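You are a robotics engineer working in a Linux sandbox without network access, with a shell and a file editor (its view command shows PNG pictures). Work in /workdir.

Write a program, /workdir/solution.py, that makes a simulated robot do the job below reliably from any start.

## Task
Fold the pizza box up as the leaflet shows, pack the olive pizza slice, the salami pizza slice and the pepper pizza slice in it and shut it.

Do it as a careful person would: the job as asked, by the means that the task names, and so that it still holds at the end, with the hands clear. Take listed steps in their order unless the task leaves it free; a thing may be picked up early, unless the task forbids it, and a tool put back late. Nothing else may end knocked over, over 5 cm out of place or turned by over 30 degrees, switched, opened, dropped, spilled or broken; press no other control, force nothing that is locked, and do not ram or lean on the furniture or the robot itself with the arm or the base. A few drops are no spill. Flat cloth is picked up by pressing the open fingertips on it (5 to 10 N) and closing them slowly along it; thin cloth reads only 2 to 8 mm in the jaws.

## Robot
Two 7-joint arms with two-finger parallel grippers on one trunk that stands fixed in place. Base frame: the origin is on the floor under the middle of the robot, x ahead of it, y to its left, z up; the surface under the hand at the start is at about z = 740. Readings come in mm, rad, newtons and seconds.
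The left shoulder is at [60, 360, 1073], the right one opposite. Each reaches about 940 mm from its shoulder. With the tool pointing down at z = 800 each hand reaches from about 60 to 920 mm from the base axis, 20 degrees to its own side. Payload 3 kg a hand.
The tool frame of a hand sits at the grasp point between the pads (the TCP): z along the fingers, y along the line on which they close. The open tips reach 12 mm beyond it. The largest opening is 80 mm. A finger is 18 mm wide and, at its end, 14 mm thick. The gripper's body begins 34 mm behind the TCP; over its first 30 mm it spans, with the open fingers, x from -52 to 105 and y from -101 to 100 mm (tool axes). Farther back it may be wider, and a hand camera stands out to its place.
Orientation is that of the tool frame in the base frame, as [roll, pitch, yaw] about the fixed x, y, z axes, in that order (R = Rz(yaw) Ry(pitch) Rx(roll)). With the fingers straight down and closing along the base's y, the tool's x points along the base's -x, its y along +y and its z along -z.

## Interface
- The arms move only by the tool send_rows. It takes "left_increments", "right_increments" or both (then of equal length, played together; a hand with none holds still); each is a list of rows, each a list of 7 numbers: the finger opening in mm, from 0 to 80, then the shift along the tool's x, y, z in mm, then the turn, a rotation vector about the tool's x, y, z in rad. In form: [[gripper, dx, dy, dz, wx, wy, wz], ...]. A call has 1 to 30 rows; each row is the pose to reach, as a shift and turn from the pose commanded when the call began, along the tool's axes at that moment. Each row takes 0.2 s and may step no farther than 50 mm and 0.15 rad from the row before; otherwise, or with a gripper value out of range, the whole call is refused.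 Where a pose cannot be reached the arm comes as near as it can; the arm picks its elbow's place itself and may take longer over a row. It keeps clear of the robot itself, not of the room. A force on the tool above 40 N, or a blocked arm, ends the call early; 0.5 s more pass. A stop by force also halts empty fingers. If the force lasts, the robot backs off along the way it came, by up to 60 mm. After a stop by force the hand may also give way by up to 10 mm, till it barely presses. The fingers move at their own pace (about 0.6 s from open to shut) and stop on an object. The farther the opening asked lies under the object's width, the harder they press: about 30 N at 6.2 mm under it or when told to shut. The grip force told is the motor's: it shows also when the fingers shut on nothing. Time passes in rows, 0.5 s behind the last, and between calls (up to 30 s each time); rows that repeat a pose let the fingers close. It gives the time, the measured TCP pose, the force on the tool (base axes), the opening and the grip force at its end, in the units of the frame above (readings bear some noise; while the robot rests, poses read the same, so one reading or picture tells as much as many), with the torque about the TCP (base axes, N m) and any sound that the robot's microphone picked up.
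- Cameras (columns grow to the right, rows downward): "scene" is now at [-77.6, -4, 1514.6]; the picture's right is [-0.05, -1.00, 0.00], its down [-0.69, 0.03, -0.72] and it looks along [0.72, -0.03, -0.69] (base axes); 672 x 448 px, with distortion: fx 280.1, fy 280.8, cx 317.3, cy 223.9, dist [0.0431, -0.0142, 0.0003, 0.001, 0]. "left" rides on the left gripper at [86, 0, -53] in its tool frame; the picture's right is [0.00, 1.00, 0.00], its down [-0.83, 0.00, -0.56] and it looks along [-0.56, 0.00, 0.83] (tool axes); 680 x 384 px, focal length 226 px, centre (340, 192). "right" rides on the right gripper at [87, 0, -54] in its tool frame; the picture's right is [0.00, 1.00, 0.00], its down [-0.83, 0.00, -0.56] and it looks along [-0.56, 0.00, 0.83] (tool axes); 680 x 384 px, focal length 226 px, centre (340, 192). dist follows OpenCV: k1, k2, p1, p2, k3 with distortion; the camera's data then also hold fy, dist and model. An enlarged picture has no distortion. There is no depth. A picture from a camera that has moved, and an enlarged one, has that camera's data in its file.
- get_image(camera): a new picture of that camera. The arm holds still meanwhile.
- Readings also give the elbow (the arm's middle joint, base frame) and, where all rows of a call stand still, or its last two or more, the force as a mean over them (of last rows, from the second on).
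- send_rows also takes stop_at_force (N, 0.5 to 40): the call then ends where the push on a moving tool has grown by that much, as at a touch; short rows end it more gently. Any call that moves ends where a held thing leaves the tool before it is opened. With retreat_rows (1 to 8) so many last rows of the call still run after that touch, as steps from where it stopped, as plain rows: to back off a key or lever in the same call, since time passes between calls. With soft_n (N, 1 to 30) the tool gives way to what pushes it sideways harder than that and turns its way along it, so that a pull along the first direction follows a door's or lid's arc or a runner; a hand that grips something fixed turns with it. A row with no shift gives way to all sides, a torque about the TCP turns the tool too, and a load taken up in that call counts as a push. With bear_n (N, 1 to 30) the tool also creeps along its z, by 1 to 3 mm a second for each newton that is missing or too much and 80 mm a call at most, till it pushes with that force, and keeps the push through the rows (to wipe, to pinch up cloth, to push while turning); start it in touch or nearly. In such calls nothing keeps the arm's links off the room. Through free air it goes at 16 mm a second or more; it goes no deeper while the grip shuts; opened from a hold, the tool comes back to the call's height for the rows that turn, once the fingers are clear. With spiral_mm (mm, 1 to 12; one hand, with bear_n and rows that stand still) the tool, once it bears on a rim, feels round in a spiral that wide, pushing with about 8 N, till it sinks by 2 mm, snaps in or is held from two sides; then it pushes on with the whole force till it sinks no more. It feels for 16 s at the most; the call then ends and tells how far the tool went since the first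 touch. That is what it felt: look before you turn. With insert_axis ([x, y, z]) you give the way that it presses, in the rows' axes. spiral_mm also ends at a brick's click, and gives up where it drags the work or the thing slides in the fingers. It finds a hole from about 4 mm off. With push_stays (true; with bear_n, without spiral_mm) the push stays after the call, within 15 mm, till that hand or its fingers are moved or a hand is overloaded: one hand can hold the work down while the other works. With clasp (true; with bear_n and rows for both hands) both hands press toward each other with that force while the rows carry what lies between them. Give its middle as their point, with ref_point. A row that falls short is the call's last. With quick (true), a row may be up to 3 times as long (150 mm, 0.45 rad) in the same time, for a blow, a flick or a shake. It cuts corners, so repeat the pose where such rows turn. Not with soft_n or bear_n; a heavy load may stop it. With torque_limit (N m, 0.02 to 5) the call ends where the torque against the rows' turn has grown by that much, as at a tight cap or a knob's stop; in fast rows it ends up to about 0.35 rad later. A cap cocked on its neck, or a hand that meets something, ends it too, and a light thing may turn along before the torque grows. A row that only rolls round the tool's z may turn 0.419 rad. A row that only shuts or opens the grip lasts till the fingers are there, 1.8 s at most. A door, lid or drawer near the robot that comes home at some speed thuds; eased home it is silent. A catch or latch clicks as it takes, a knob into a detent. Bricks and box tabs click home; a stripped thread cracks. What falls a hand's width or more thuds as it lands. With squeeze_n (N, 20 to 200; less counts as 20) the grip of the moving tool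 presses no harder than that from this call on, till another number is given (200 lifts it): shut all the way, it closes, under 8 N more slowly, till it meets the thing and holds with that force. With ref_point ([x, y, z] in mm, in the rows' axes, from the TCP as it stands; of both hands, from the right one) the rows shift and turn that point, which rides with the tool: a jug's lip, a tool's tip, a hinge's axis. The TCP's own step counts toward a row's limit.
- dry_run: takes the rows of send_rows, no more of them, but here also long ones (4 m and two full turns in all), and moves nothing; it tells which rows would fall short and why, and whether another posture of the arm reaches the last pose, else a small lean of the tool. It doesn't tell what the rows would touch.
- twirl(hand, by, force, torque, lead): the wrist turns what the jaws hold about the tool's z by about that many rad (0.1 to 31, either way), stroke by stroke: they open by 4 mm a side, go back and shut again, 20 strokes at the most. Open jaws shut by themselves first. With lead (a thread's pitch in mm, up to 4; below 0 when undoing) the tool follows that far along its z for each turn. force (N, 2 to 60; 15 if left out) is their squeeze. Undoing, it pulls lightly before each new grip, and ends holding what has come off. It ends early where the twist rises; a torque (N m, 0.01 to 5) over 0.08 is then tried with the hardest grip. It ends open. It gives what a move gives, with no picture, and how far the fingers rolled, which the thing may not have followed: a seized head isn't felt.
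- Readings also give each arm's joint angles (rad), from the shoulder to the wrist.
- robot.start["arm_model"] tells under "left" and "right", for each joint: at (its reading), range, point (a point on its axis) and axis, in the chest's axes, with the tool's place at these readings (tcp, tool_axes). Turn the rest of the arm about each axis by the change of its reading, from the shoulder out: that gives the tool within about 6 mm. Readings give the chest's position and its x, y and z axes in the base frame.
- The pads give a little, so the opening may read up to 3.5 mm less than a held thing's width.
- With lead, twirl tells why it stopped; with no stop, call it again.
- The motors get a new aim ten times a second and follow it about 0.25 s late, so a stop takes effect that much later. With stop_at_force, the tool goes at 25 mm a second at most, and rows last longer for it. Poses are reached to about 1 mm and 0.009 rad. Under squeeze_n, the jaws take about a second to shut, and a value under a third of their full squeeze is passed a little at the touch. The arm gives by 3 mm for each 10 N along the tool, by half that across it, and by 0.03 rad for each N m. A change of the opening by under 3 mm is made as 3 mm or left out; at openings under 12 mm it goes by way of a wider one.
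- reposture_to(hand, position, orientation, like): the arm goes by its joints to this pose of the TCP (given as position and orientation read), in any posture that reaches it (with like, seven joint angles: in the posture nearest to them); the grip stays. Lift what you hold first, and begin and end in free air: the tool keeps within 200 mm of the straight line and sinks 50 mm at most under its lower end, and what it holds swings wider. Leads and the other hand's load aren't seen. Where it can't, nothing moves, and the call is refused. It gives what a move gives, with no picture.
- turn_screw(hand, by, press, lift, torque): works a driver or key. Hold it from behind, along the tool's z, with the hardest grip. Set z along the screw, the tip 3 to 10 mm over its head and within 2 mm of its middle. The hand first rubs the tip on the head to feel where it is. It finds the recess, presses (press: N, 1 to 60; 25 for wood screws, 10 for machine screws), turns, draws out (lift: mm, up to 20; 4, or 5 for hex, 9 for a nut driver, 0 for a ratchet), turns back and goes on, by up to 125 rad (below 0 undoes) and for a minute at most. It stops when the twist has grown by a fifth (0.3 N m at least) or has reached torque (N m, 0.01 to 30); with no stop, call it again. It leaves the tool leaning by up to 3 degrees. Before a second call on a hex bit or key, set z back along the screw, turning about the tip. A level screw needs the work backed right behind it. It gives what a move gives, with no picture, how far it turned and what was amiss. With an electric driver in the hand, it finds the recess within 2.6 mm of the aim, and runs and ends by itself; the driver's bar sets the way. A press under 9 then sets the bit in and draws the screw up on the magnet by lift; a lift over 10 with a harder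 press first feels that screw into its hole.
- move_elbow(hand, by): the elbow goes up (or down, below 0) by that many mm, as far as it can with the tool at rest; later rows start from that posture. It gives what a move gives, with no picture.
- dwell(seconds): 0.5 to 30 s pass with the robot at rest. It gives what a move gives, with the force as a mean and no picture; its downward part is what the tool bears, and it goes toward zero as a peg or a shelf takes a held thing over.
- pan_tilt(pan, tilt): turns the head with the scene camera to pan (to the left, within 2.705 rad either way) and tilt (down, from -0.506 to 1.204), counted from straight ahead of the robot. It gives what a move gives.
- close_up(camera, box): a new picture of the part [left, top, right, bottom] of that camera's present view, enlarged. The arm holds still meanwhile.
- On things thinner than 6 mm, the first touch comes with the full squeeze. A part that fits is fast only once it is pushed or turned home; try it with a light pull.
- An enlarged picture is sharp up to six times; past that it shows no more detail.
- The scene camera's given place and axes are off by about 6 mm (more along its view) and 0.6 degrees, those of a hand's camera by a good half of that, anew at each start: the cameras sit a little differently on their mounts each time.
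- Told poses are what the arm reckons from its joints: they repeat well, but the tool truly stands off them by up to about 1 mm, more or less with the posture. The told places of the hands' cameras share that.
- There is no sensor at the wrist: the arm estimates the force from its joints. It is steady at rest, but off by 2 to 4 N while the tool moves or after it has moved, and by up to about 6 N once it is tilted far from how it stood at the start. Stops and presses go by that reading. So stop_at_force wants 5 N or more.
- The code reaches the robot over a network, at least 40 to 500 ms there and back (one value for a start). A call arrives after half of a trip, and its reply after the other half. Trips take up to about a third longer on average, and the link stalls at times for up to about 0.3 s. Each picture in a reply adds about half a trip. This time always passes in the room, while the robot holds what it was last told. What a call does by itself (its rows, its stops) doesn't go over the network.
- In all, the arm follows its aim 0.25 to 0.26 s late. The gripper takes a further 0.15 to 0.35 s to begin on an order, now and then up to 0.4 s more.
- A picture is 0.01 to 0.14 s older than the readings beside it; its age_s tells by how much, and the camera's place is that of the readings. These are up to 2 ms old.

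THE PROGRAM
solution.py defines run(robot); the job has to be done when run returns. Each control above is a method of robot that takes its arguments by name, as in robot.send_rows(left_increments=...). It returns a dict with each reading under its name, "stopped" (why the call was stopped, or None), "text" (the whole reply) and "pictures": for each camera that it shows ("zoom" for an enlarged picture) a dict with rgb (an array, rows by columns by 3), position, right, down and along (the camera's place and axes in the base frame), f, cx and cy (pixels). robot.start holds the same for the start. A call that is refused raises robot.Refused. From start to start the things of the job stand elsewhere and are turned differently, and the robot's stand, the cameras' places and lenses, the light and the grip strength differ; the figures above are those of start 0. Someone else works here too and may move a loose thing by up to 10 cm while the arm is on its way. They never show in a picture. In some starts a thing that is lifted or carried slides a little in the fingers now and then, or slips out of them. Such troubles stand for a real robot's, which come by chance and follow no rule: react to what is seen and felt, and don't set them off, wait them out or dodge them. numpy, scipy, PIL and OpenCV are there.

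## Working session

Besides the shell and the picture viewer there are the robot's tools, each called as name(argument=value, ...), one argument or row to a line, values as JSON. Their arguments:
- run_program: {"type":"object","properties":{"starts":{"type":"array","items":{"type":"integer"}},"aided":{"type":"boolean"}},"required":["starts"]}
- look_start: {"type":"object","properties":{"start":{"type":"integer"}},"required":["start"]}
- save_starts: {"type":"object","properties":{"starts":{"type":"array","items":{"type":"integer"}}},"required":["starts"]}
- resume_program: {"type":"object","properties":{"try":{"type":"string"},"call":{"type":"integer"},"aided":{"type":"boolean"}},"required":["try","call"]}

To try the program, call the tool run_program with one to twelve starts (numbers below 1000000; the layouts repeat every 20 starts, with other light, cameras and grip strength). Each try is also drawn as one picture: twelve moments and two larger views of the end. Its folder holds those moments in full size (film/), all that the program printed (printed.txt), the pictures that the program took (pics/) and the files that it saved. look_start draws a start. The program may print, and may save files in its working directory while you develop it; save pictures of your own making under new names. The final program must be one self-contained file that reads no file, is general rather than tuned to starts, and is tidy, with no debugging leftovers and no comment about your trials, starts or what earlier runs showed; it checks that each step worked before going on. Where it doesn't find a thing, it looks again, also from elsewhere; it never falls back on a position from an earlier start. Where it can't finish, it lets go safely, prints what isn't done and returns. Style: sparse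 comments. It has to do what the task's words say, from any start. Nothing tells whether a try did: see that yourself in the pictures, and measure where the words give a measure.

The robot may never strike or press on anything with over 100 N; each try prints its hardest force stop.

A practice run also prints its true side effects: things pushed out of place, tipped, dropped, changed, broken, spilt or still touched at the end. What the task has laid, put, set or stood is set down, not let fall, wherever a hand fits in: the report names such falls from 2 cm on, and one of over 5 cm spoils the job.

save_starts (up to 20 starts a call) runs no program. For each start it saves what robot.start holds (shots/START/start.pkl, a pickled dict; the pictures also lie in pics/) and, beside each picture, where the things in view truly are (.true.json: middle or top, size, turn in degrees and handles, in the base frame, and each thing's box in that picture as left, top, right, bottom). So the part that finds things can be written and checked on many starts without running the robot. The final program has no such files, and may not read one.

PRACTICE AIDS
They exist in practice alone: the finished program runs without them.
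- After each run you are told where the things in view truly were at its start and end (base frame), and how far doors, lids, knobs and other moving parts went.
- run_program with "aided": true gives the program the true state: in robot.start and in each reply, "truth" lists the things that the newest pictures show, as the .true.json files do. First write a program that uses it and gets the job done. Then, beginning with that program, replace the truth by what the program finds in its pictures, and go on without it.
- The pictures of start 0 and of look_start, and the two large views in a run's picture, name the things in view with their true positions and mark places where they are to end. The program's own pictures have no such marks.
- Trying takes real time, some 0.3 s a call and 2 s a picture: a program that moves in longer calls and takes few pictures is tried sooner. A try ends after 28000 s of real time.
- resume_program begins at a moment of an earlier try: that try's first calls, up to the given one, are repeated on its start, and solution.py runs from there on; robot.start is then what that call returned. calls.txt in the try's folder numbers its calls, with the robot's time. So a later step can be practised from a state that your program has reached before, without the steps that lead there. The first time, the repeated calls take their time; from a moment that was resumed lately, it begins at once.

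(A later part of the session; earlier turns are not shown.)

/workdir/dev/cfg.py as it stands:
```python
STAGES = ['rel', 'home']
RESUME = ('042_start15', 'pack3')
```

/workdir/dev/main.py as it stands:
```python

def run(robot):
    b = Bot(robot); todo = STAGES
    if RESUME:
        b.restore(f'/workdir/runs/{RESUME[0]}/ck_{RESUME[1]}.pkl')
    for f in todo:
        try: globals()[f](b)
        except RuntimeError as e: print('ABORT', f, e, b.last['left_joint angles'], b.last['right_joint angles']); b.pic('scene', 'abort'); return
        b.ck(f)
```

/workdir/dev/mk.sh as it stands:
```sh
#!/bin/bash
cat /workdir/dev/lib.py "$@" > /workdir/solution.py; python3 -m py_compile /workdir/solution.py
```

```bash
cd /workdir && cat dev/lib.py && cat dev/go.sh && cat dev/util.py
```

```text
import json
import numpy as np
import cv2
from PIL import Image
from scipy.spatial.transform import Rotation as Rot

HANDS = ('left', 'right')
A = lambda *v: np.array(v, float)
def unit(v): v = np.asarray(v, float); return v / np.linalg.norm(v)
def rot(axis, deg): return Rot.from_rotvec(unit(axis) * np.radians(deg)).as_matrix()
def frame(z, x):
    z = unit(z); x = np.asarray(x, float); x = unit(x - z * (x @ z))
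    return np.column_stack([x, np.cross(z, x), z])
DOWN = frame([0, 0, -1], [-1, 0, 0])
np.set_printoptions(precision=1, suppress=True, linewidth=200)

class Bot:
    def __init__(s, robot):
        s.r = robot; s.last = robot.start; s.cmd = {}; s.grip = {}; s.T = {}; s.n = 0
        s.note(robot.start)
        for h in HANDS:
            s.cmd[h] = s.meas(h); s.grip[h] = float(np.clip(s.last[h + '_finger_gap'], 0, 80))
            if s.grip[h] < 1.5: s.grip[h] = 0
    def note(s, r):
        if 'left_position' in r: s.last = r
        tr = r.get('truth') or []
        for t in tr: s.T[t['name'].replace('pizza box ', '')] = t
        s.seen = [t['name'].replace('pizza box ', '') for t in tr]
        for line in r.get('text', '').split('\n'):
            if any(w in line.lower() for w in ('sound', 'click', 'thud', 'hear', 'short', 'crack')): print('   !', line[:200].replace('out of reach, approached as far as the arm can', 'OOR'))
        return r
    def meas(s, h):
        return np.array(s.last[h + '_position'], float), Rot.from_euler('xyz', s.last[h + '_orientation']).as_matrix()
    def sync(s, h):
        e = s.meas(h)[0] - s.cmd[h][0]
        if np.linalg.norm(e) > 2: print('   sync', h, e); s.cmd[h] = s.meas(h)
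    def force(s, h): return np.array(s.last[h + '_ft_force'])
    def dense(s, paths, step, turn):
        n = max(len(p) for p in paths.values())
        cur = {h: (*s.cmd[h], s.grip[h]) for h in paths}; out = {h: [] for h in paths}
        for i in range(n):
            nxt = {}
            for h, p in paths.items():
                w = p[i] if i < len(p) and p[i] is not None else cur[h]
                nxt[h] = (cur[h][0] if w[0] is None else np.asarray(w[0], float), cur[h][1] if len(w) < 2 or w[1] is None else w[1], cur[h][2] if len(w) < 3 or w[2] is None else w[2])
            rv = {h: Rot.from_matrix(cur[h][1].T @ nxt[h][1]).as_rotvec() for h in paths}
            k = max(1, *[int(np.ceil(max(np.linalg.norm(nxt[h][0] - cur[h][0]) / step, np.linalg.norm(rv[h]) / turn) - 1e-6)) for h in paths])
            for j in range(1, k + 1):
                for h in paths:
                    out[h].append((cur[h][0] + (nxt[h][0] - cur[h][0]) * j / k, cur[h][1] @ Rot.from_rotvec(rv[h] * j / k).as_matrix(), nxt[h][2]))
            cur = nxt
        return out
    def rows(s, h, poses):
        p0, R0 = s.cmd[h]
        return [[float(g), *map(float, R0.T @ (p - p0)), *map(float, Rot.from_matrix(R0.T @ R).as_rotvec())] for p, R, g in poses]
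    def go(s, left=None, right=None, step=40, turn=0.14, **kw):
        paths = {h: p for h, p in (('left', left), ('right', right)) if p}
        d = s.dense(paths, step, turn); n = len(next(iter(d.values())))
        i = -30
        while i + 30 < n:
            i += 30
            r = s.note(s.r.send_rows(**{h + '_increments': s.rows(h, d[h][i:i + 30]) for h in d}, **kw)); s.n += 1
            for h in d:
                w = d[h][min(i + 29, n - 1)]; s.cmd[h] = w[:2]; s.grip[h] = w[2]
            if r['stopped']:
                print('   stopped:', r['stopped'][:90])
                for h in d: s.cmd[h] = s.meas(h)
                if 'left the tool' in r['stopped']:
                    i += max(1, int(r['stopped'].split('row ')[1].split()[0]) - 1) - 30; continue
                return r
            for h in d:
                if h + ' hand out of reach' in r['text'] and np.linalg.norm(s.meas(h)[0] - s.cmd[h][0]) > 3:
                    s.cmd[h] = s.meas(h); raise RuntimeError('reach')
        return r
    def home(s, h, p=None, R=DOWN, like=None):
        p = A(520, 250 if h == 'left' else -300, 1050) if p is None else np.asarray(p, float)
        s.note(s.r.reposture_to(hand=h, position=list(map(float, p)), orientation=Rot.from_matrix(R).as_euler('xyz').tolist(), like=like or [0, 0, 0, 2.2, 0, 1.0, 0])); s.cmd[h] = (p, R)
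    def one(s, h, path, **kw): return s.go(**{h: path}, **kw)
    def pic(s, cam, name=None, box=None):
        r = s.note(s.r.close_up(camera=cam, box=[int(b) for b in box]) if box is not None else s.r.get_image(camera=cam)); s.n += 1
        p = r['pictures']['zoom' if box is not None else cam]
        if name:
            Image.fromarray(p['rgb']).save(name + '.png')
            json.dump({k: (v.tolist() if hasattr(v, 'tolist') else v) for k, v in p.items() if k != 'rgb'}, open(name + '.json', 'w'))
        return p
    def box(s):
        t = s.T['pizza box']; yaw = t['yaw'] - 180
        m = [(A(0, 0), t['centre'])] + [(A(*v), s.T[k]['pivot']) for k, v in (('right side', (-101.5, 0)), ('left side', (101.5, 0)), ('front wall', (0, 106.5)), ('back wall', (0, -106.5))) if k in s.seen]
        a = np.array([x[0] for x in m]); w = np.array([x[1][:2] for x in m])
        if len(m) > 3:
            a0, w0 = a - a.mean(0), w - w.mean(0); y2 = np.degrees(np.arctan2((a0[:, 0] * w0[:, 1] - a0[:, 1] * w0[:, 0]).sum(), (a0 * w0).sum()))
            yaw += ((y2 - yaw + 180) % 360 - 180) / 2
        s.B = rot([0, 0, 1], yaw); s.c = A(*(w.mean(0) - s.B[:2, :2] @ a.mean(0)), 740)
    def ck(s, name):
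        import pickle
        pickle.dump({k: v for k, v in s.__dict__.items() if k not in ('r', 'last')}, open(f'ck_{name}.pkl', 'wb')); print(f'== checkpoint {name} t={s.last["time_s"]}')
    def restore(s, path):
        import pickle
        T, cmd, grip = s.T, s.cmd, s.grip; s.__dict__.update(pickle.load(open(path, 'rb'))); s.T.update(T)
        for h in HANDS:
            if np.linalg.norm(cmd[h][0] - s.cmd[h][0]) > 25: s.cmd[h] = cmd[h]; s.grip[h] = grip[h]
    def snap(s, name, at=(0, 0, 30), w=110):
        p = s.r.start['pictures'].get('scene') if not hasattr(s, 'sc') else s.sc
        s.sc = {k: v for k, v in p.items() if k != 'rgb'}
        u, v = project(s.sc, s.P(*at))[0]; s.pic('scene', name, [u - w, v - w / 1.5, u + w, v + w / 1.5])
    def P(s, x, y, z): return s.c + s.B @ A(x, y, z)
    def D(s, x, y, z): return s.B @ A(x, y, z)
    def W(s, p, R, g=None, at=(0, 0, 12)): return (s.P(*p) - s.B @ R @ A(*at), s.B @ R, g)
    def loc(s, p): return s.B.T @ (np.asarray(p) - s.c)
    def show(s, tag='', hands=HANDS, only=None):
        ab = lambda n: ''.join(w[0] for w in n.split()).upper() if n != 'lid' else 'lid'
        t = s.T['pizza box']
        print(f'[{s.n}] {tag}', 'box', s.loc(t['centre']).round(), t['yaw'], t.get('tilt'), ' '.join(f"{ab(n)}={s.T[n]['now']:.0f}" for n in sorted(s.seen) if 'now' in s.T[n] and (ab(n) in only.split() if only else abs(s.T[n]['now']) >= 1)),
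              *[f"| {h[0]} {s.loc(s.meas(h)[0] + 12 * s.meas(h)[1][:, 2])} F{s.B.T @ s.force(h)}" for h in hands])

def project(p, P):
    d = np.atleast_2d(P) - p['position']
    x, y, z = d @ p['right'], d @ p['down'], d @ p['along']
    x, y = x / z, y / z
    if 'dist' in p:
        k1, k2, p1, p2, k3 = p['dist']; r2 = x * x + y * y; k = 1 + k1 * r2 + k2 * r2 ** 2 + k3 * r2 ** 3
        x, y = x * k + 2 * p1 * x * y + p2 * (r2 + 2 * x * x), y * k + p1 * (r2 + 2 * y * y) + 2 * p2 * x * y
    return np.column_stack([p['cx'] + p['f'] * x, p['cy'] + p.get('fy', p['f']) * y])

def wall(s, a, y, t=0, r=38, cam=1, hx=101.5):
    Q = rot([0, 1, 0], -s * a); d = Q @ A(s, 0, 0)
    z = -d * np.cos(np.radians(t)) - A(0, 1, 0) * np.sin(np.radians(t))
    return A(s * hx, y, 1.5) + r * d, frame(z, A(0, cam, 0))
def probe(b, tag, **paths):
    d = b.dense(paths, 1e9, 1.0)
    try: t = b.r.dry_run(**{h + '_increments': b.rows(h, d[h]) for h in d})['text']
    except Exception as e: t = repr(e)
    t = ' '.join(l for l in t.split('\n') if not l.split(':')[0].endswith(('time_s', 'position', 'orientation', 'force', 'torque', 'gap', 'angles', 'elbow', 'axes', 'tilt')))
    print(tag, '>', t[:230])
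#!/bin/bash
# usage: go.sh "stage1 stage2" [rundir checkpoint]
cd /workdir
python3 - "$@" > dev/cfg.py <<'P'
import sys
print('STAGES =', sys.argv[1].split()); print('RESUME =', tuple(sys.argv[2:4]) or None)
P
dev/mk.sh dev/st.py dev/cfg.py dev/main.py
import sys, json, numpy as np, cv2
from PIL import Image
exec(open('/workdir/dev/lib.py').read())
def load(name):
    p = {k: (np.array(v) if isinstance(v, list) else v) for k, v in json.load(open(name + '.json')).items()}
    p['rgb'] = np.array(Image.open(name + '.png').convert('RGB')); return p
def ortho(p, o, ex, ey, xr, yr, res):
    xs = np.arange(xr[0], xr[1], res); ys = np.arange(yr[0], yr[1], res)
    X, Y = np.meshgrid(xs, ys)
    P = np.asarray(o) + X.reshape(-1, 1) * np.asarray(ex) + Y.reshape(-1, 1) * np.asarray(ey)
    uv = project(p, P).astype(np.float32) - 0.5
    return cv2.remap(p['rgb'], uv[:, 0].reshape(X.shape), uv[:, 1].reshape(X.shape), cv2.INTER_CUBIC)
def grid(im, xr, yr, res, d=20):
    im = im.copy()
    for x in range(int(np.ceil(xr[0] / d)) * d, int(xr[1]), d):
        u = int(round((x - xr[0]) / res)); ov = im.copy(); cv2.line(ov, (u, 0), (u, im.shape[0]), (255, 0, 0), 1); im = cv2.addWeighted(ov, .3, im, .7, 0); cv2.putText(im, str(x), (u + 2, 12), 0, .4, (255, 255, 0))
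    for y in range(int(np.ceil(yr[0] / d)) * d, int(yr[1]), d):
        v = int(round((y - yr[0]) / res)); ov = im.copy(); cv2.line(ov, (0, v), (im.shape[1], v), (255, 0, 0), 1); im = cv2.addWeighted(ov, .3, im, .7, 0); cv2.putText(im, str(y), (2, v - 2), 0, .4, (255, 255, 0))
    return im
```

```bash
cd /workdir && cat dev/st.py
```

```text
O = (0, 0, 0)
EDGE = 503
def arc(a0, a1, d=8): return np.linspace(a0, a1, int(np.ceil(abs(a1 - a0) / d)) + 1)[1:]
def WW(b, w, g): return b.W(w[0], w[1], g, O)
def up(b, h, dz, g=None): return (b.cmd[h][0] + A(0, 0, dz), None, g)
def back(b, h, d, g=None): return (b.cmd[h][0] - d * b.cmd[h][1][:, 2], None, g)

def drag(b):
    b.box(); b.snap('a0')
    R = rot([0, 1, 0], -30) @ DOWN; at = (9, 0, 12)
    b.go(right=[b.W((0, -85, 150), R, 80, at), b.W((0, -85, 14), R, 80, at)])
    b.go(right=[b.W((0, -85, 0), R, 80, at)] * 2, step=5); b.show('press', ['right'])
    b.c = A(EDGE + 108, -160, 740); b.B = np.eye(3)
    b.go(right=[b.W((0, -85, 0), R, 80, at)] * 3, step=12, turn=.03); b.show('dragged', ['right'])
    b.go(right=[up(b, 'right', 150)])
    b.snap('a1'); b.box()

def press(b, h, s, y, a0, a1, lean=0, hx=101.5, r=41):
    R = rot([0, 1, 0], s * lean) @ DOWN; at = (9 * s, 0, 12)
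    def tip(a):
        t = np.radians(a - 90)
        if a < 90: return b.W((s * (hx + 50 * np.sin(-t) + 1.5), y, 34), R, 0, at)
        return b.W((s * (hx - r * np.sin(t) + 1.5 * np.cos(t)), y, 1.5 + r * np.cos(t) + 1.5 * np.sin(t)), R, 0, at)
    return tip


def place(b, h, c, yaw=0, lift=0, **kw):
    p, R = b.cmd[h]; pl, Rl = b.loc(p), b.B.T @ R
    c0, y0 = b.c.copy(), np.degrees(np.arctan2(b.B[1, 0], b.B[0, 0])); path = []
    for k in np.linspace(0, 1, 9):
        b.c = c0 + k * (A(*c, 740) - c0); b.B = rot([0, 0, 1], y0 + k * (yaw - y0))
        path.append(b.W(pl + A(0, 0, lift), Rl, None, O))
    b.one(h, path + [b.W(pl, Rl, None, O)], step=20, turn=.08)

def sweep(b, s, y, a, hx=101.5, L=50, r=42, g=80):
    t = np.radians(a); d, n = A(np.cos(t), np.sin(t)), A(np.sin(t), -np.cos(t))
    k = np.clip((a - 85) / 25, 0, 1)
    e = (1 - k) * (L * d + A(4, -11)) + k * r * d + 1.5 * n
    return b.W((s * (hx + e[0]), y, 1.5 + e[1]), frame([0, 0, -1], [0, -1, 0]), g, (0, s * (g / 2 + 14), 12))

def sides(b):
    w = lambda a, g, r=40: WW(b, wall(-1, a, 50, r=r), g)
    b.go(left=[w(90, 70, 200), w(60, 70, 120), w(30, 70, 80)], right=[((420, -450, 1000), None, 70)])
    b.go(left=[w(30, 70), w(30, 70), w(30, 0), w(30, 0)], step=10)
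    b.go(left=[w(a, 0) for a in [*arc(30, 123, 6), *arc(123, 70, 6)]])
    place(b, 'left', (EDGE + 100, -170), -90, lift=2); b.snap('b0', w=150); b.show('S', ['left'])
    v = lambda a, g, r=40: WW(b, wall(1, a, -135, r=r, cam=-1), g)
    b.go(right=[v(60, 70, 200), v(30, 70, 100)])
    b.go(right=[v(30, 70), v(30, 70), v(30, 0), v(30, 0)], step=10)
    b.go(right=[v(a, 0) for a in arc(30, 124, 6)]); b.show('120')
    b.go(right=[v(a, 0) for a in arc(124, 62, 6)] + [v(62, 40), v(62, 40, 100)]); b.snap('b2', w=150); b.show('free')

def over(b):
    w = lambda a, g, r=40: WW(b, wall(-1, a, 50, r=r), g)
    p = sweep(b, 1, 50, 45)
    b.go(right=[up(b, 'right', 60), (p[0] + A(0, 0, 70), p[1], 80), p], step=25)
    b.go(right=[sweep(b, 1, 50, a) for a in arc(45, 110)], step=8); b.pic('right', 'b2'); b.show('swept')
    b.go(right=[sweep(b, 1, 50, a) for a in [*arc(110, 165), 165]], step=8); b.pic('right', 'b3'); b.show('swept')
    b.go(right=[sweep(b, 1, 50, a) for a in arc(165, 70)], step=10); b.go(right=[up(b, 'right', 80)], left=[w(70, 0)]); b.snap('b4'); b.show('free', [])

def earpose(b, s, e, a, th, g, cam, r=42, h=44):
    a, th = np.radians([a, th]); u, n = A(s * np.cos(a), 0, np.sin(a)), A(-s * np.sin(a), 0, np.cos(a))
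    d = A(0, e, 0) * np.cos(th) + n * np.sin(th)
    return b.W(A(s * 101.5, e * 103.5, 1.5) + r * d + h * u, frame(-u, cam * d), g, O)

def ear(b, h, s, e, cam, rest=62, top=142, th0=0):
    p = lambda a, th, g, **k: earpose(b, s, e, a, th, g, cam, **k)
    b.one(h, [p(rest + 5, th0, 40, h=110), p(rest, th0, 40, h=80)])
    b.one(h, [p(rest, th0, 40), p(rest, th0, 40), p(rest, th0, 0), p(rest, th0, 0)], step=15); print(b.last[h + '_finger_gap'])
    b.one(h, [p(85, th0, 0)] + [p(85, t, 0) for t in arc(th0, top)] + [p(85, top, 0)]); b.snap(f'e{s}{e}'); b.show('ear', [h])
    b.one(h, [p(85, t, 0) for t in arc(top, 75)] + [p(rest + 3, 75, 0), p(rest + 3, 75, 30), p(rest + 3, 75, 30), p(rest + 3, 75, 30, h=110)]); b.snap(f'f{s}{e}'); b.show('  free', [])

def ears(b):
    ear(b, 'right', 1, 1, -1, rest=83, th0=-15)
    b.go(right=[((450, -450, 1000), DOWN, 40)])
    place(b, 'left', (EDGE + 130, -170), 0, lift=2)
    b.go(left=[(None, None, 40), (None, None, 40), back(b, 'left', 70, 40), b.W((-150, 200, 130), DOWN, 40)]); b.snap('c0'); b.show('free', [])
    v = lambda a, g, r=38: WW(b, wall(-1, a, -70, r=r, cam=-1), g)
    b.go(right=[v(70, 40, 150), v(60, 40, 80)])
    b.go(right=[v(60, 40), v(60, 40), v(60, 0), v(60, 0), v(75, 0), v(88, 0)], step=15); b.show('hold'); print(b.last['right_finger_gap'])
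    ear(b, 'left', -1, 1, -1, rest=85)

def front(b):
    b.sync('left')
    p, R = wall(-1, 90, -70, cam=-1)
    lift = lambda t: b.W(p + A(101.5, 0, 0) + A(101.5, 0, 0) + rot([0, 1, 0], t) @ A(-203, 0, 0), R, 0, O)
    def shovel(th):
        X = -55 + 50 * np.clip((th - 25) / 35, 0, 1)
        lean = min(35, 90 - th); t = np.radians(th); Q = rot([1, 0, 0], -lean)
        e = A(X, 106.5 + 107.5 * np.cos(t), 1.5 + 107.5 * np.sin(t)) + Q @ A(0, 1.5, -15)
        return b.W(e, Q @ DOWN, 80, (0, 40, 12))
    s0 = shovel(13)
    b.go(right=[lift(t) for t in arc(0, 18, 5)], left=[(s0[0] + b.D(0, 40, 60), s0[1], 80)])
    b.go(left=[(s0[0] + b.D(0, 40, 0), s0[1], 80), s0], step=12); b.pic('left', 'g0'); b.show('under')
    b.go(right=[lift(t) for t in arc(18, 0, 3)]); b.pic('left', 'g1'); b.show('laid')
    b.go(left=[shovel(t) for t in arc(13, 85, 5)]); b.pic('left', 'g2'); b.show('raised')
    b.go(left=[shovel(t) for t in arc(85, 30, 10)] + [(None, None, 80)]); b.go(left=[up(b, 'left', 70)]); b.snap('g3', (0, 80, 30), 80); b.show('free', [])

def roll(b):
    X = 0
    def q(psi, g, r=None):
        t = np.radians(psi); k = np.clip((psi - 70) / 20, 0, 1); r = r or 44 - 4 * k
        p = A(X, 106.5, 52.5) + 7 * A(0, -np.sin(t / 2), np.cos(t / 2)) + r * A(0, -np.sin(t), np.cos(t)) + 1.5 * A(0, np.cos(t), np.sin(t))
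        if g is None: g = max(13, 109 - p[1])
        return b.W(p, DOWN, g, (0, -g / 2 - 14 * (1 - k), 12))
    def push(th): return b.W((X, 108 + 95 * np.cos(np.radians(th)) + 10 * np.cos(np.radians(th)), 1.5 + 95 * np.sin(np.radians(th))), DOWN, 70, (0, -49, 12))
    p = b.W((X, 225, 40), DOWN, 70, (0, -49, 12))
    b.go(left=[(p[0] + A(0, 0, 60), p[1], 70), p])
    b.go(left=[push(t) for t in arc(30, 90)] + [q(a, 70) for a in arc(0, 60)], step=10); b.pic('left', 'h0'); b.show('60')
    b.go(left=[q(a, 70) for a in arc(60, 95)], step=8); b.pic('left', 'h1'); b.show('95')
    b.go(left=[q(a, 70) for a in arc(95, 120)], step=8); b.pic('left', 'h2'); b.show('120')
    b.go(left=[q(120, g) for g in (64, 58, 52)] + [q(a, None) for a in arc(120, 150, 4)], step=8); b.pic('left', 'h3'); b.show('150')
    b.go(left=[q(a, None) for a in arc(150, 178, 4)] + [(None, None, 0)] * 2, step=8); b.pic('left', 'h4'); b.show('shut'); print(b.last['left_finger_gap'])
    b.go(left=[(None, None, 40)] * 3 + [up(b, 'left', 70)]); b.pic('left', 'h5'); b.show('free', [])

def lock(b):
    def rep(t): b.pic('left', 'k' + t.split()[0]); b.show(t, ['left'], 'FW WT IW'); print('     gap', b.last['left_finger_gap'], b.last['left_finger_force'])
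    b.grip['left'] = 0; rep('0')
    b.go(left=[(None, None, 0)] * 4, squeeze_n=200); rep('1 sq200')
    b.go(left=[(None, None, 3)] * 4); rep('2 g3')
    b.go(left=[up(b, 'left', 5)] + [(None, None, 3)] * 2, step=2); rep('3 up')
    b.go(left=[(None, None, 30)] * 2 + [up(b, 'left', -8)] + [(None, None, 3)] * 3, step=3); rep('4 again')
    b.go(left=[(None, None, 40)] * 3); rep('5 free')

def lock2(b):
    def rep(t):
        x = b.last['text']; b.snap('k' + t.split()[0], (0, 80, 20), 45); b.show(t, ['left'], 'FW WT IW'); print('     ', [k for k in b.last if 'left' not in k and 'right' not in k], x[:80].replace('\n', ' '))
    b.go(left=[up(b, 'left', 70), (None, None, 0)]); rep('0')
    b.go(left=[b.W((0, 99, 62), DOWN, 0)], step=15)
    b.go(left=[b.W((0, 99, 48), DOWN, 0)] * 3, step=4); print(b.last['text'][-300:]); rep('1 press')
    b.go(left=[b.W((0, 200, 150), DOWN, 0)]); rep('2 free')
    b.pic('left', 'k3')

def backears(b):
    b.box(); b.sync('left')
    b.go(right=[(None, None, 30)] * 2 + [up(b, 'right', 80), b.W((-100, -200, 130), wall(-1, 90, 0, cam=-1)[1], 30)]); b.sync('right')
    b.snap('m0'); b.box()
    w = lambda g, r=40: WW(b, wall(-1, 90, 75, r=r), g)
    b.go(left=[w(30, 130), w(30, 80)]); b.go(left=[w(30), w(30), w(0), w(0)], step=15)
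    ear(b, 'right', -1, -1, -1, rest=89); ear(b, 'right', 1, -1, 1, rest=89)

def panel(b, el, h, d0, a, r, g, cam, off=0):
    Q = rot([1, 0, 0], -el); n = A(0, 0, 1); d0 = A(*d0); t = np.radians(a)
    d = d0 * np.cos(t) + n * np.sin(t)
    p = A(0, -106.5, 1.5) + Q @ (A(h[0], h[1] + 106.5, 0) + r * d + off * n)
    return b.W(p, Q @ frame(-d, cam * np.cross(n, d0)), g, O)

def crimp(f):
    p = lambda r, g, n: f(0, r, g, n - g / 2)
    return [p(75, 48, 22), p(45, 48, 22)], [p(*w) for w in ((30, 48, 22), (6, 48, 22), (-1, 46, 22), (-6, 37, 21), (-8, 25, 19), (-9, 17, 15), (-10, 12, 10), (-10, 0, 2), (-10, 0, 2), (-10, 0, 2))]

def lidup(b):
    b.go(right=[((450, -450, 1000), DOWN, 70)])
    place(b, 'left', (EDGE + 130, -120), -35, lift=2)
    f = lambda el, a, g, r=30, off=0: panel(b, el, (0, -360), (0, -1, 0), a, r, g, -1, off)
    b.go(right=[f(-2, 60, 70, 200), f(-2, 15, 70, 100)])
    b.go(right=[f(-2, 15, 70), f(-2, 15, 70), f(-2, 15, 0), f(-2, 15, 0)], step=12); print(b.last['right_finger_gap'])
    b.go(right=[f(e, 15, 0) for e in arc(-2, 90, 5)], step=25); b.snap('n0', w=150); b.show('up')
    b.go(right=[f(e, 15, 0) for e in arc(90, 35, 5)] + [f(35, a, 0) for a in arc(15, 105)], step=25); b.snap('n1', w=150); b.show('flap')
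    b.go(right=[f(35, a, 0) for a in arc(105, 52)] + [f(35, 52, 60), f(35, 52, 60), f(35, 52, 60, 90)]); b.snap('n2', w=150); b.show('free', [])

def tuck(b, s, cam):
    def p(y, g, clear=1.5, z=20): return b.W((s * (103 + clear - g / 2), y, z), frame([0, 0, -1], [0, -cam, 0]), g)
    b.go(right=[p(-135, 42, 4, 110), p(-135, 42, 4, 65)])
    b.go(right=[p(-135, 42, 4), p(-120, 42, 3), p(-90, 41), p(-84, 37), p(-78, 33), p(-74, 29, 1), p(-70, 25, .5), p(-68, 21, 0), p(-68, 17, 0), p(-68, 17, 0)], step=8)
    b.snap(f't{s}', (0, -80, 20), 70); b.show('tuck', only='LBE RBE LS RS'); print(b.last['right_finger_gap'], b.last['right_finger_force'])
    b.go(right=[p(-74, 29), p(-84, 37), p(-90, 42, 3), p(-125, 42, 4), p(-125, 42, 4, 110)], step=12)
    b.snap(f'u{s}', (0, -80, 20), 70); b.show('  free', [], 'LBE RBE LS RS')

def tucks(b):
    tuck(b, 1, 1); tuck(b, -1, 1)

def lidf(b, bl, h, d0, a, r, g, cam, off=0):
    Q = rot([1, 0, 0], -sum(bl)); n = A(0, 0, 1); d0 = A(*d0); t = np.radians(a)
    d = d0 * np.cos(t) + n * np.sin(t)
    p = A(0, -106.5, 1.5) + rot([1, 0, 0], -bl[0]) @ A(0, -51, 0) + Q @ (A(h[0], h[1] + 157.5, 0) + r * d + off * n)
    return b.W(p, Q @ frame(-d, cam * np.cross(n, d0)), g, O)
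def wing(b, s, bl, a, g, r=32, off=0, y=-275): return lidf(b, bl, (s * 96.7, y), (s, 0, 0), a, r, g, -s, off)

def lidup2(b):
    b.go(right=[((450, -450, 1000), DOWN, 70)])
    place(b, 'left', (EDGE + 150, -150), -90, lift=2)
    w = lambda be, a, g, r=32: wing(b, 1, (be, 0), a, g, r)
    b.go(right=[w(0, 60, 70, 200), w(0, 30, 70, 100)])
    b.go(right=[w(0, 30, 70), w(0, 30, 70), w(0, 30, 0), w(0, 30, 0)], step=12); print(b.last['right_finger_gap'])
    b.go(right=[w(e, 30, 0) for e in arc(0, 20, 4)], step=15); b.snap('n0', w=150); b.show('20')
    b.go(right=[w(e, 30 - (e - 20) / 4, 0) for e in arc(20, 90, 5)], step=20); b.snap('n1', w=150); b.show('90')
    b.go(right=[w(e, 15, 0) for e in arc(90, 40, 5)], step=20); b.snap('n2', w=150); b.show('40')

def wings(b):
    bl = (40, 0)
    b.go(left=[(None, None, 30)] * 2 + [up(b, 'left', 90, 30)]); b.sync('left')
    w = lambda a, g, r=32, off=0: wing(b, -1, bl, a, g, r, off, -265)
    v = lambda a, g, r=32, off=0: wing(b, 1, bl, a, g, r, off, -275)
    b.go(left=[((600, 80, 950), frame([0, 0, -1], [0, 1, 0]), 60), ((480, 100, 980), DOWN, 60), w(50, 60, 150), w(20, 60, 100)])
    b.go(left=[w(20, 60), w(20, 60), w(20, 0), w(20, 0)], step=12); print(b.last['left_finger_gap'])
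    for h, f in (('right', v), ('left', w)):
        b.one(h, [f(a, 0) for a in [*arc(20, 122, 6), 122]]); b.snap('w0' + h, (0, -200, 100), 130); b.show('fold', only='LLW RLW BW lid')
        b.one(h, [f(a, 0) for a in arc(122, 64)] + [f(64, 42), f(64, 42), f(64, 42, 80), f(30, 42, 100, 11)])
        near, push = crimp(lambda a, r, g, off: f(a, g, r, off))
        b.one(h, near, step=15); b.snap('w1' + h, (0, -200, 100), 130); b.show('near', only='LLW RLW BW lid')
        b.one(h, push[:4], step=6); b.show('half', only='LLW RLW BW lid')
        b.one(h, push[4:], step=6); b.snap('w2' + h, (0, -200, 100), 130); b.show('crimp', only='LLW RLW BW lid'); print(b.last[h + '_finger_gap'])
    b.go(right=[v(0, 20, -10, 8), v(0, 30, -6, 12), v(0, 36, 2, 10), v(0, 40, 14, 6), v(0, 40, 60, 6), v(30, 56, 150, 20)], step=10); b.snap('w3', (0, -200, 100), 130); b.show('free', only='LLW RLW BW lid')

def flap(b):
    bl = (40, 0); out = ((20, -10, 8), (30, -6, 12), (36, 2, 10), (40, 14, 6), (40, 60, 6))
    b.go(left=[wing(b, -1, bl, 0, *w, -265) for w in out], step=10)
    b.home('left'); b.home('right'); b.snap('q', (0, -60, 60), 130); b.box()
    w = lambda g, r=40: WW(b, wall(-1, 90, 75, r=r), g)
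    b.go(left=[((600, 80, 950), frame([0, 0, -1], [0, 1, 0]), 30), w(30, 150), w(30, 80)]); b.go(left=[w(30), w(30), w(0), w(0)], step=15)
    place(b, 'left', (640, -100), -10, lift=1); b.snap('p1', (0, -120, 60), 130); b.show('placed', ['left'], 'BW lid')
    def f(a, g, r=30, off=0, x=0): return lidf(b, (24, 0), (x, -360), (0, -1, 0), a, r, g, -1, off)
    b.go(right=[f(30, 70, 150), f(15, 70, 80)])
    b.go(right=[f(15, 70), f(15, 70), f(15, 0), f(15, 0)], step=12); print(b.last['right_finger_gap'])
    b.go(right=[f(a, 0) for a in [*arc(15, 120, 6), 120]]); b.snap('p1', (0, -200, 100), 130); b.show('fold', only='LF BW lid')
    b.go(right=[f(a, 0) for a in arc(120, 62)] + [f(62, 42), f(62, 42), f(62, 42, 100)])
    b.go(left=[w(30), w(30), w(30, 130)]); b.snap('p4', (0, -120, 60), 130); b.show('free', [])

def shut(b):
    b.home('right', (560, -560, 1000)); b.box()
    def pin(lean, dz=-3): return b.W((0, 104, 55 + dz), rot([1, 0, 0], -lean) @ frame([0, 0, -1], [0, 1, 0]), 80, (9, 0, 12))
    b.go(left=[pin(50, 70), pin(50, 12)]); b.go(left=[pin(50)] * 2, step=4)
    def q(be, la, s, p):
        z = A(0, np.cos(np.radians(p)), -np.sin(np.radians(p)))
        e = A(0, -106.5, 1.5) + rot([1, 0, 0], -be) @ A(0, -51, 0) + rot([1, 0, 0], -be - la) @ A(0, -s, -1.5)
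        return b.W(e, frame(z, np.cross([1, 0, 0], z)), 0, (9 * np.clip((90 - be - la + p) / 15, -1, 1), 0, 12))
    p = q(15, 0, 180, 18)
    b.go(right=[(p[0] + b.D(0, -70, 100), p[1], 0), (p[0] + b.D(0, -60, 15), p[1], 0)], step=25); b.go(right=[p], step=15)
    def leg(*k):
        k = np.array(k, float); return [q(*(k[i] + t * (k[i + 1] - k[i]))) for i in range(len(k) - 1) for t in np.linspace(0, 1, 5)[1:]]
    b.go(right=leg((15, 0, 180, 18), (45, 2, 178, 20), (75, 10, 165, 20), (89, 20, 150, 30)), step=20); b.snap('q0', (0, -60, 80), 130); b.show('up', only='BW lid LF')
    b.go(right=leg((89, 20, 150, 30), (90, 58, 125, 52)), step=12)
    def straddle(ph, g=80, p=62, s=71):
        z = A(0, np.cos(np.radians(p)), -np.sin(np.radians(p))); R = frame(z, [-1, 0, 0]); t = np.radians(ph)
        return b.W((0, -106.5 + s * np.cos(t) - 1.5 * np.sin(t), 52.5 + s * np.sin(t) + 1.5 * np.cos(t)), R, g, (0, np.sign(R[1, 1]) * g / 2, 12))
    def L(y, z, lean=35): return b.W((0, y, z), rot([1, 0, 0], -lean) @ frame([0, 0, -1], [0, 1, 0]), 80, (-9, 0, 12))
    b.go(left=[pin(50, 8), L(150, 85)], step=15)
    b.go(right=[straddle(32, 0, 70, 118), straddle(30, 0, 70, 100)] + [straddle(28, g, 70, 100 - g * .33) for g in (20, 40, 60, 80, 80)], step=8); b.snap('q0', (0, 0, 60), 80); b.show('strad', only='BW lid LF')
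    b.go(right=[straddle(22, p=66), straddle(15), straddle(15)], step=5); b.snap('q1', (0, 0, 60), 80); b.show('15', only='BW lid LF')
    def push(ph, a, r=21):
        t, g = np.radians([ph, ph + 90 - a]); return L(-106.5 + 202.5 * np.cos(t) + r * np.sin(g) + 1.5 * np.cos(g), 52.5 + 202.5 * np.sin(t) - r * np.cos(g) + 1.5 * np.sin(g))
    b.go(left=[L(118, 92)] + [push(15, a) for a in arc(62, 108, 6)] + [push(15, 108)], step=5); b.snap('q2', (0, 60, 60), 60); b.show('pushed', only='BW lid LF')
    b.go(left=[push(t, 93 + t) for t in arc(15, 9.5, 1)], right=[straddle(t) for t in arc(15, 9.5, 1)], step=5); b.snap('q3', (0, 60, 60), 60); b.show('down', only='BW lid LF')
    b.go(left=[L(105, 70), L(125, 80), L(125, 110), L(70, 110)], step=8); b.snap('q4', (0, 60, 60), 60); b.show('off', only='BW lid LF')
    b.go(left=[L(70, 90), L(72, 60), L(72, 60)], right=[None, straddle(8), straddle(8)], step=5); b.snap('q5', (0, 0, 60), 90); b.show('home', only='BW lid LF')
    b.go(left=[L(72, 70), back(b, 'left', 200)], right=[back(b, 'right', 15), back(b, 'right', 220)], step=15); b.snap('q6', (0, 0, 60), 90); b.show('free', [])
    for i in range(2): b.note(b.r.dwell(seconds=30)); b.snap('q7', (0, 0, 60), 90); print([b.T[k]['now'] for k in ('lid', 'back wall')])

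def slicetest(b):
    for name, gs in (('pepper', (51, 47, 44)), ('salami', (51, 0))):
        t = b.T[name + ' pizza slice']; c = A(*t['centre']); R = rot([0, 0, 1], t['yaw'] - 180 + 0) @ DOWN
        if R[1, 0] < 0: R = rot([0, 0, 1], 180) @ R
        b.go(left=[(c + A(0, 0, 120), R, 66)]); b.pic('left', 'a' + name)
        b.go(left=[(c + A(0, 0, 30), R, 66), (c + A(0, 0, 6), R, 66)], step=15)
        for g in gs:
            b.go(left=[(None, None, g)] * 4, squeeze_n=20); print(g, b.last['left_finger_gap'], b.last['left_finger_force'], b.force('left'))
        b.pic('left', 'b' + name)
        b.go(left=[up(b, 'left', 30)] + [(None, None, None)] * 4, step=10); print('up', b.last['left_finger_gap'], b.last['left_finger_force'], b.force('left'))
        b.pic('left'); print(b.T[name + ' pizza slice'])
        b.go(left=[up(b, 'left', -29), (None, None, 66), (None, None, 66), (None, None, 66), up(b, 'left', 60)], step=10); b.pic('left', 'c' + name)

def BL(b): return b.T['back wall']['now'], b.T['lid']['now']
def lidflap(b):
    b.home('right', (500, -500, 1000))
    place(b, 'left', (EDGE + 140, -110), -32, lift=1)
    f = lambda el, a, g, r=30, off=0: lidf(b, (el, 0), (0, -360), (0, -1, 0), a, r, g, -1, off)
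    b.go(right=[f(-1, 50, 70, 200), f(-1, 15, 70, 100)])
    b.go(right=[f(-1, 15, 70), f(-1, 15, 70), f(-1, 15, 0), f(-1, 15, 0)], step=12); print(b.last['right_finger_gap'])
    b.go(right=[f(e, 15, 0) for e in arc(-1, 88, 5)], step=25); b.snap('n0', w=150); b.show('up', only='BW lid LF')
    b.go(right=[f(e, 15, 0) for e in arc(88, 26, 5)], step=25)
    place2(b, (EDGE + 140, -110), -12)
    b.go(right=[f(26, a, 0) for a in [*arc(15, 120, 6), 120]], step=25); b.snap('n1', (0, -200, 100), 130); b.show('flap', only='BW lid LF')
    b.go(right=[f(26, a, 0) for a in arc(120, 62)] + [f(26, 62, 50), f(26, 62, 50), f(26, 62, 50, 80), f(26, 30, 42, 100, 11)]); b.snap('n2', (0, -200, 100), 130); b.show('free', [], 'BW lid LF')
    bl = BL(b); v = lambda a, g, r=30, off=0: lidf(b, bl, (0, -360), (0, -1, 0), a, r, g, -1, off)
    near, push = crimp(lambda a, r, g, off: v(a, g, r, off))
    b.go(right=near[:1], step=15); b.pic('right', 'n3')
    b.go(right=near[1:] + push[:3], step=6); b.pic('right', 'n6'); b.show('half', only='BW lid LF'); b.go(right=push[3:], step=6); b.snap('n4', (0, -200, 100), 130); b.show('crimp', only='BW lid LF'); print(b.last['right_finger_gap'])
    b.go(right=[v(0, *w) for w in ((20, -10, 8), (30, -6, 12), (36, 2, 10), (40, 14, 6), (40, 60, 6))], step=10)
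    b.home('right', (500, -500, 1000)); b.snap('n5', (0, -200, 100), 130); b.show('free', [], 'BW lid LF')

def place2(b, c, yaw):
    held = {h: (b.loc(b.cmd[h][0]), b.B.T @ b.cmd[h][1]) for h in HANDS}
    c0, y0 = b.c.copy(), np.degrees(np.arctan2(b.B[1, 0], b.B[0, 0])); path = {h: [] for h in HANDS}
    for k in np.linspace(0, 1, 9):
        b.c = c0 + k * (A(*c, 740) - c0); b.B = rot([0, 0, 1], y0 + k * (yaw - y0))
        for h in HANDS: path[h].append(b.W(*held[h], None, O))
    b.go(**path, step=20, turn=.08)

def wings2(b):
    place(b, 'left', (660, -62), -90, lift=1); b.snap('w0', (0, -150, 60), 150); b.show('S', ['left'], 'BW lid LF')
    bl = BL(b)
    v = lambda a, g, r=32, bl=bl: wing(b, 1, bl, a, g, r)
    w = lambda a, g, r=32, bl=bl: wing(b, -1, bl, a, g, r)
    b.go(left=[(None, None, 30)] * 2 + [up(b, 'left', 90, 30)]); b.sync('left')
    b.go(left=[((600, 120, 950), frame([0, 0, -1], [0, 1, 0]), 60), ((480, 150, 980), DOWN, 60), w(50, 70, 150), w(20, 70, 100)], right=[None, None, v(50, 70, 150), v(20, 70, 100)])
    b.go(left=[w(20, 70), w(20, 70), w(20, 0), w(20, 0)], right=[v(20, 70), v(20, 70), v(20, 0), v(20, 0)], step=12); print(b.last['left_finger_gap'], b.last['right_finger_gap'])
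    b.go(right=[v(a, 0) for a in [*arc(20, 108, 6), 108, *arc(108, 50)]]); b.go(left=[w(a, 0) for a in [*arc(20, 108, 6), 108, *arc(108, 50)]]); b.snap('w1', (0, -150, 60), 150); b.show('fold', only='LLW RLW BW lid')
    b.go(**{h: [f(56, 42), f(56, 42), f(56, 42, 110)] for h, f in (('left', w), ('right', v))})
    b.home('right'); b.home('left'); b.snap('w2', (0, -150, 60), 150); b.show('free', []); b.box()

def pack(b):
    for name, (X, Y, turn) in (('pepper', (0, -48, 90)), ('salami', (36, 31, 0)), ('olive', (-36, 31, 0))):
        b.pic('scene'); t = b.T[name + ' pizza slice']; c = A(*t['centre']); R = rot([0, 0, 1], t['yaw'] - 180) @ DOWN
        if R[1, 0] - .5 * R[0, 0] < 0: R = rot([0, 0, 1], 180) @ R
        pit = 25 if np.hypot(c[0] - 60, c[1] - 360) > 790 else 0; R = R @ rot([0, 1, 0], pit); c = c + A(0, 0, pit * .1)
        b.go(left=[(c + A(0, 0, 120), R, 66), (c + A(0, 0, 30), R, 66)])
        b.go(left=[(c + A(0, 0, 7), R, 66), (None, None, 52), (None, None, 52)], step=12); b.go(left=[(None, None, 43.5)] * 3); print(b.last['left_finger_gap'], b.last['left_finger_force'])
        Q = rot([0, 0, 1], -turn) @ DOWN; p = b.P(X, Y, 21)
        b.go(left=[up(b, 'left', 20), up(b, 'left', 100), (A(680, 150, 880), R), (p + A(0, 0, 100), Q), (p + A(0, 0, 60), Q)], step=30, turn=.1)
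        b.go(left=[(p, Q), (p, Q), (p, Q, 53), (p, Q, 53), (p, Q, 53)], step=8); b.show(name, ['left'], 'BW')
        b.go(left=[(p + A(0, 0, 30), Q), (p + A(0, 0, 120), Q)], step=15); b.pic('left', 'p' + name); print(b.loc(b.T[name + ' pizza slice']['centre']))
    b.home('left'); b.snap('p', (0, -100, 60), 150); b.box()

def close(b):
    b.snap('c', (0, -100, 60), 150); b.box(); bl = BL(b); print(bl)
    def q(s, be, la, X, n, t, g=0):
        p = b.loc(lidf(b, (be, la), (s * X, -157.5 - 166), (s, 0, 0), 90, n, 0, 1, 0)[0])
        z = A(-s * np.sin(np.radians(t)), 0, -np.cos(np.radians(t))); R = frame(z, [0, -1, 0])
        return b.W(p, R, g, (9, -s * np.sign(R[0, 1]) * (14 + g / 2), 12))
    def both(*ws, **kw): b.go(left=[q(-1, *w) for w in ws], right=[q(1, *w) for w in ws], **kw)
    def leg(*k):
        k = np.array(k, float); return [(*(k[i] + t * (k[i + 1] - k[i])), 94.5, 24, 58) for i in range(len(k) - 1) for t in np.linspace(0, 1, 5)[1:]]
    def rep(n, at=(0, 0, 80)): b.pic('right', 'r' + n); b.snap('c' + n, at, 130); b.show(n, only='LLW RLW BW lid')
    both((*bl, 160, 100, 10, 30), (*bl, 140, 14, 10, 30)); both((*bl, 122, 14, 10, 30), (*bl, 112, 19, 10, 30), (*bl, 103, 23, 10, 30), (*bl, 94.5, 24, 10, 30), step=5); rep('0', (0, -150, 60))
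    if BL(b)[0] - bl[0] > 3: raise RuntimeError('slip')
    both((*bl, 94.5, 24, 58, 0), step=10, turn=.06); rep('1', (0, -150, 60))
    both(*leg(bl, (55, 12), (70, 35)), step=15); rep('2')
    if b.loc(b.T['pizza box']['centre'])[1] > 40: raise RuntimeError('slid')
    for i, w in enumerate(((77, 46), (83, 57), (85, 60), (87, 63), (88, 66), (89, 69), (90, 72))):
        both((*w, 94.5, 24, 58), step=8); b.pic('left', f'l{i}'); sn = b.seen; b.pic('right', f'r{i}'); sn = sn + b.seen; b.snap('x'); b.seen = list(set(b.seen + sn))
        b.show(str(w), only='LLW RLW BW lid LBE RBE LS RS')
    raise RuntimeError('end')
def home(b):
    def t(ph, s=175): return b.W((0, -106.5 + s * np.cos(np.radians(ph)), 54 + s * np.sin(np.radians(ph))), DOWN, 0)
    b.go(right=[t(45), t(30)]); b.go(right=[t(a) for a in arc(30, 0, 3)] + [t(0)] * 2, step=8); b.snap('d0', (0, 0, 60), 90); b.show('home', ['right'], 'LLW RLW BW lid LF')
    b.go(right=[up(b, 'right', 150)]); b.home('right')
    for i in range(2): b.note(b.r.dwell(seconds=30)); b.snap('d1', (0, 0, 60), 90); b.show('free', [])

def pack3(b):
    Q = DOWN; p = b.P(-36, 31, 21); b.grip['left'] = 43.5; b.cmd['left'] = b.meas('left')
    b.go(left=[(A(680, 150, 880), None), (p + A(0, 0, 100), Q), (p + A(0, 0, 60), Q)], step=30, turn=.1); b.pic('left', 'p0')
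    b.go(left=[(p, Q), (p, Q), (p, Q, 53), (p, Q, 53), (p, Q, 53)], step=8); b.show('olive', ['left'], 'BW')
    b.go(left=[(p + A(0, 0, 30), Q), (p + A(0, 0, 120), Q)], step=15); b.pic('left', 'p1'); print(b.loc(b.T['olive pizza slice']['centre']))
    b.home('left'); b.snap('p', (0, -100, 60), 150); b.box()

def sliptest(b):
    b.snap('c', (0, -100, 60), 150); b.box(); bl = BL(b); print(bl)
    def q(s, be, la, X, n, t):
        p = b.loc(lidf(b, (be, la), (s * X, -157.5 - 160), (s, 0, 0), 90, n, 0, 1, 0)[0])
        z = A(-s * np.sin(np.radians(t)), 0, -np.cos(np.radians(t))); R = frame(z, [s, 0, 0])
        return b.W(p, R, 0, (-9, -14 * np.sign(R[1, 1]), 12))
    def both(*ws, **kw): b.go(left=[q(-1, *w) for w in ws], right=[q(1, *w) for w in ws], **kw)
    def rep(t):
        b.pic('right', 's' + t); b.snap('x', (0, -150, 60), 130); print(t, b.last['time_s'], [b.T[k]['now'] for k in ('back wall', 'lid', 'left lid wing', 'right lid wing')], b.force('right'), b.force('left'))
    both((*bl, 150, 100, 10), (*bl, 140, 14, 10)); rep('0')
    for X, n in ((120, 14), (116, 17), (112, 19), (107, 21), (103, 23), (99, 24)):
        both((*bl, X, n, 10), step=5); rep(str(X))
        if X in (112, 103): b.note(b.r.dwell(seconds=15)); rep('wait')

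def rel(b):
    for h in HANDS: b.cmd[h] = b.meas(h); b.grip[h] = 0
    b.go(**{h: [(b.cmd[h][0] + b.D(s * 18, 0, 0), None), (b.cmd[h][0] + b.D(s * 50, 0, 70), None)] for h, s in (('left', -1), ('right', 1))}, step=8)
    b.snap('c5', (0, 0, 60), 100); b.show('free', [])
    b.home('right'); b.home('left'); b.note(b.r.dwell(seconds=20)); b.snap('c6', (0, 0, 60), 100); b.show('free', []); b.box()
```

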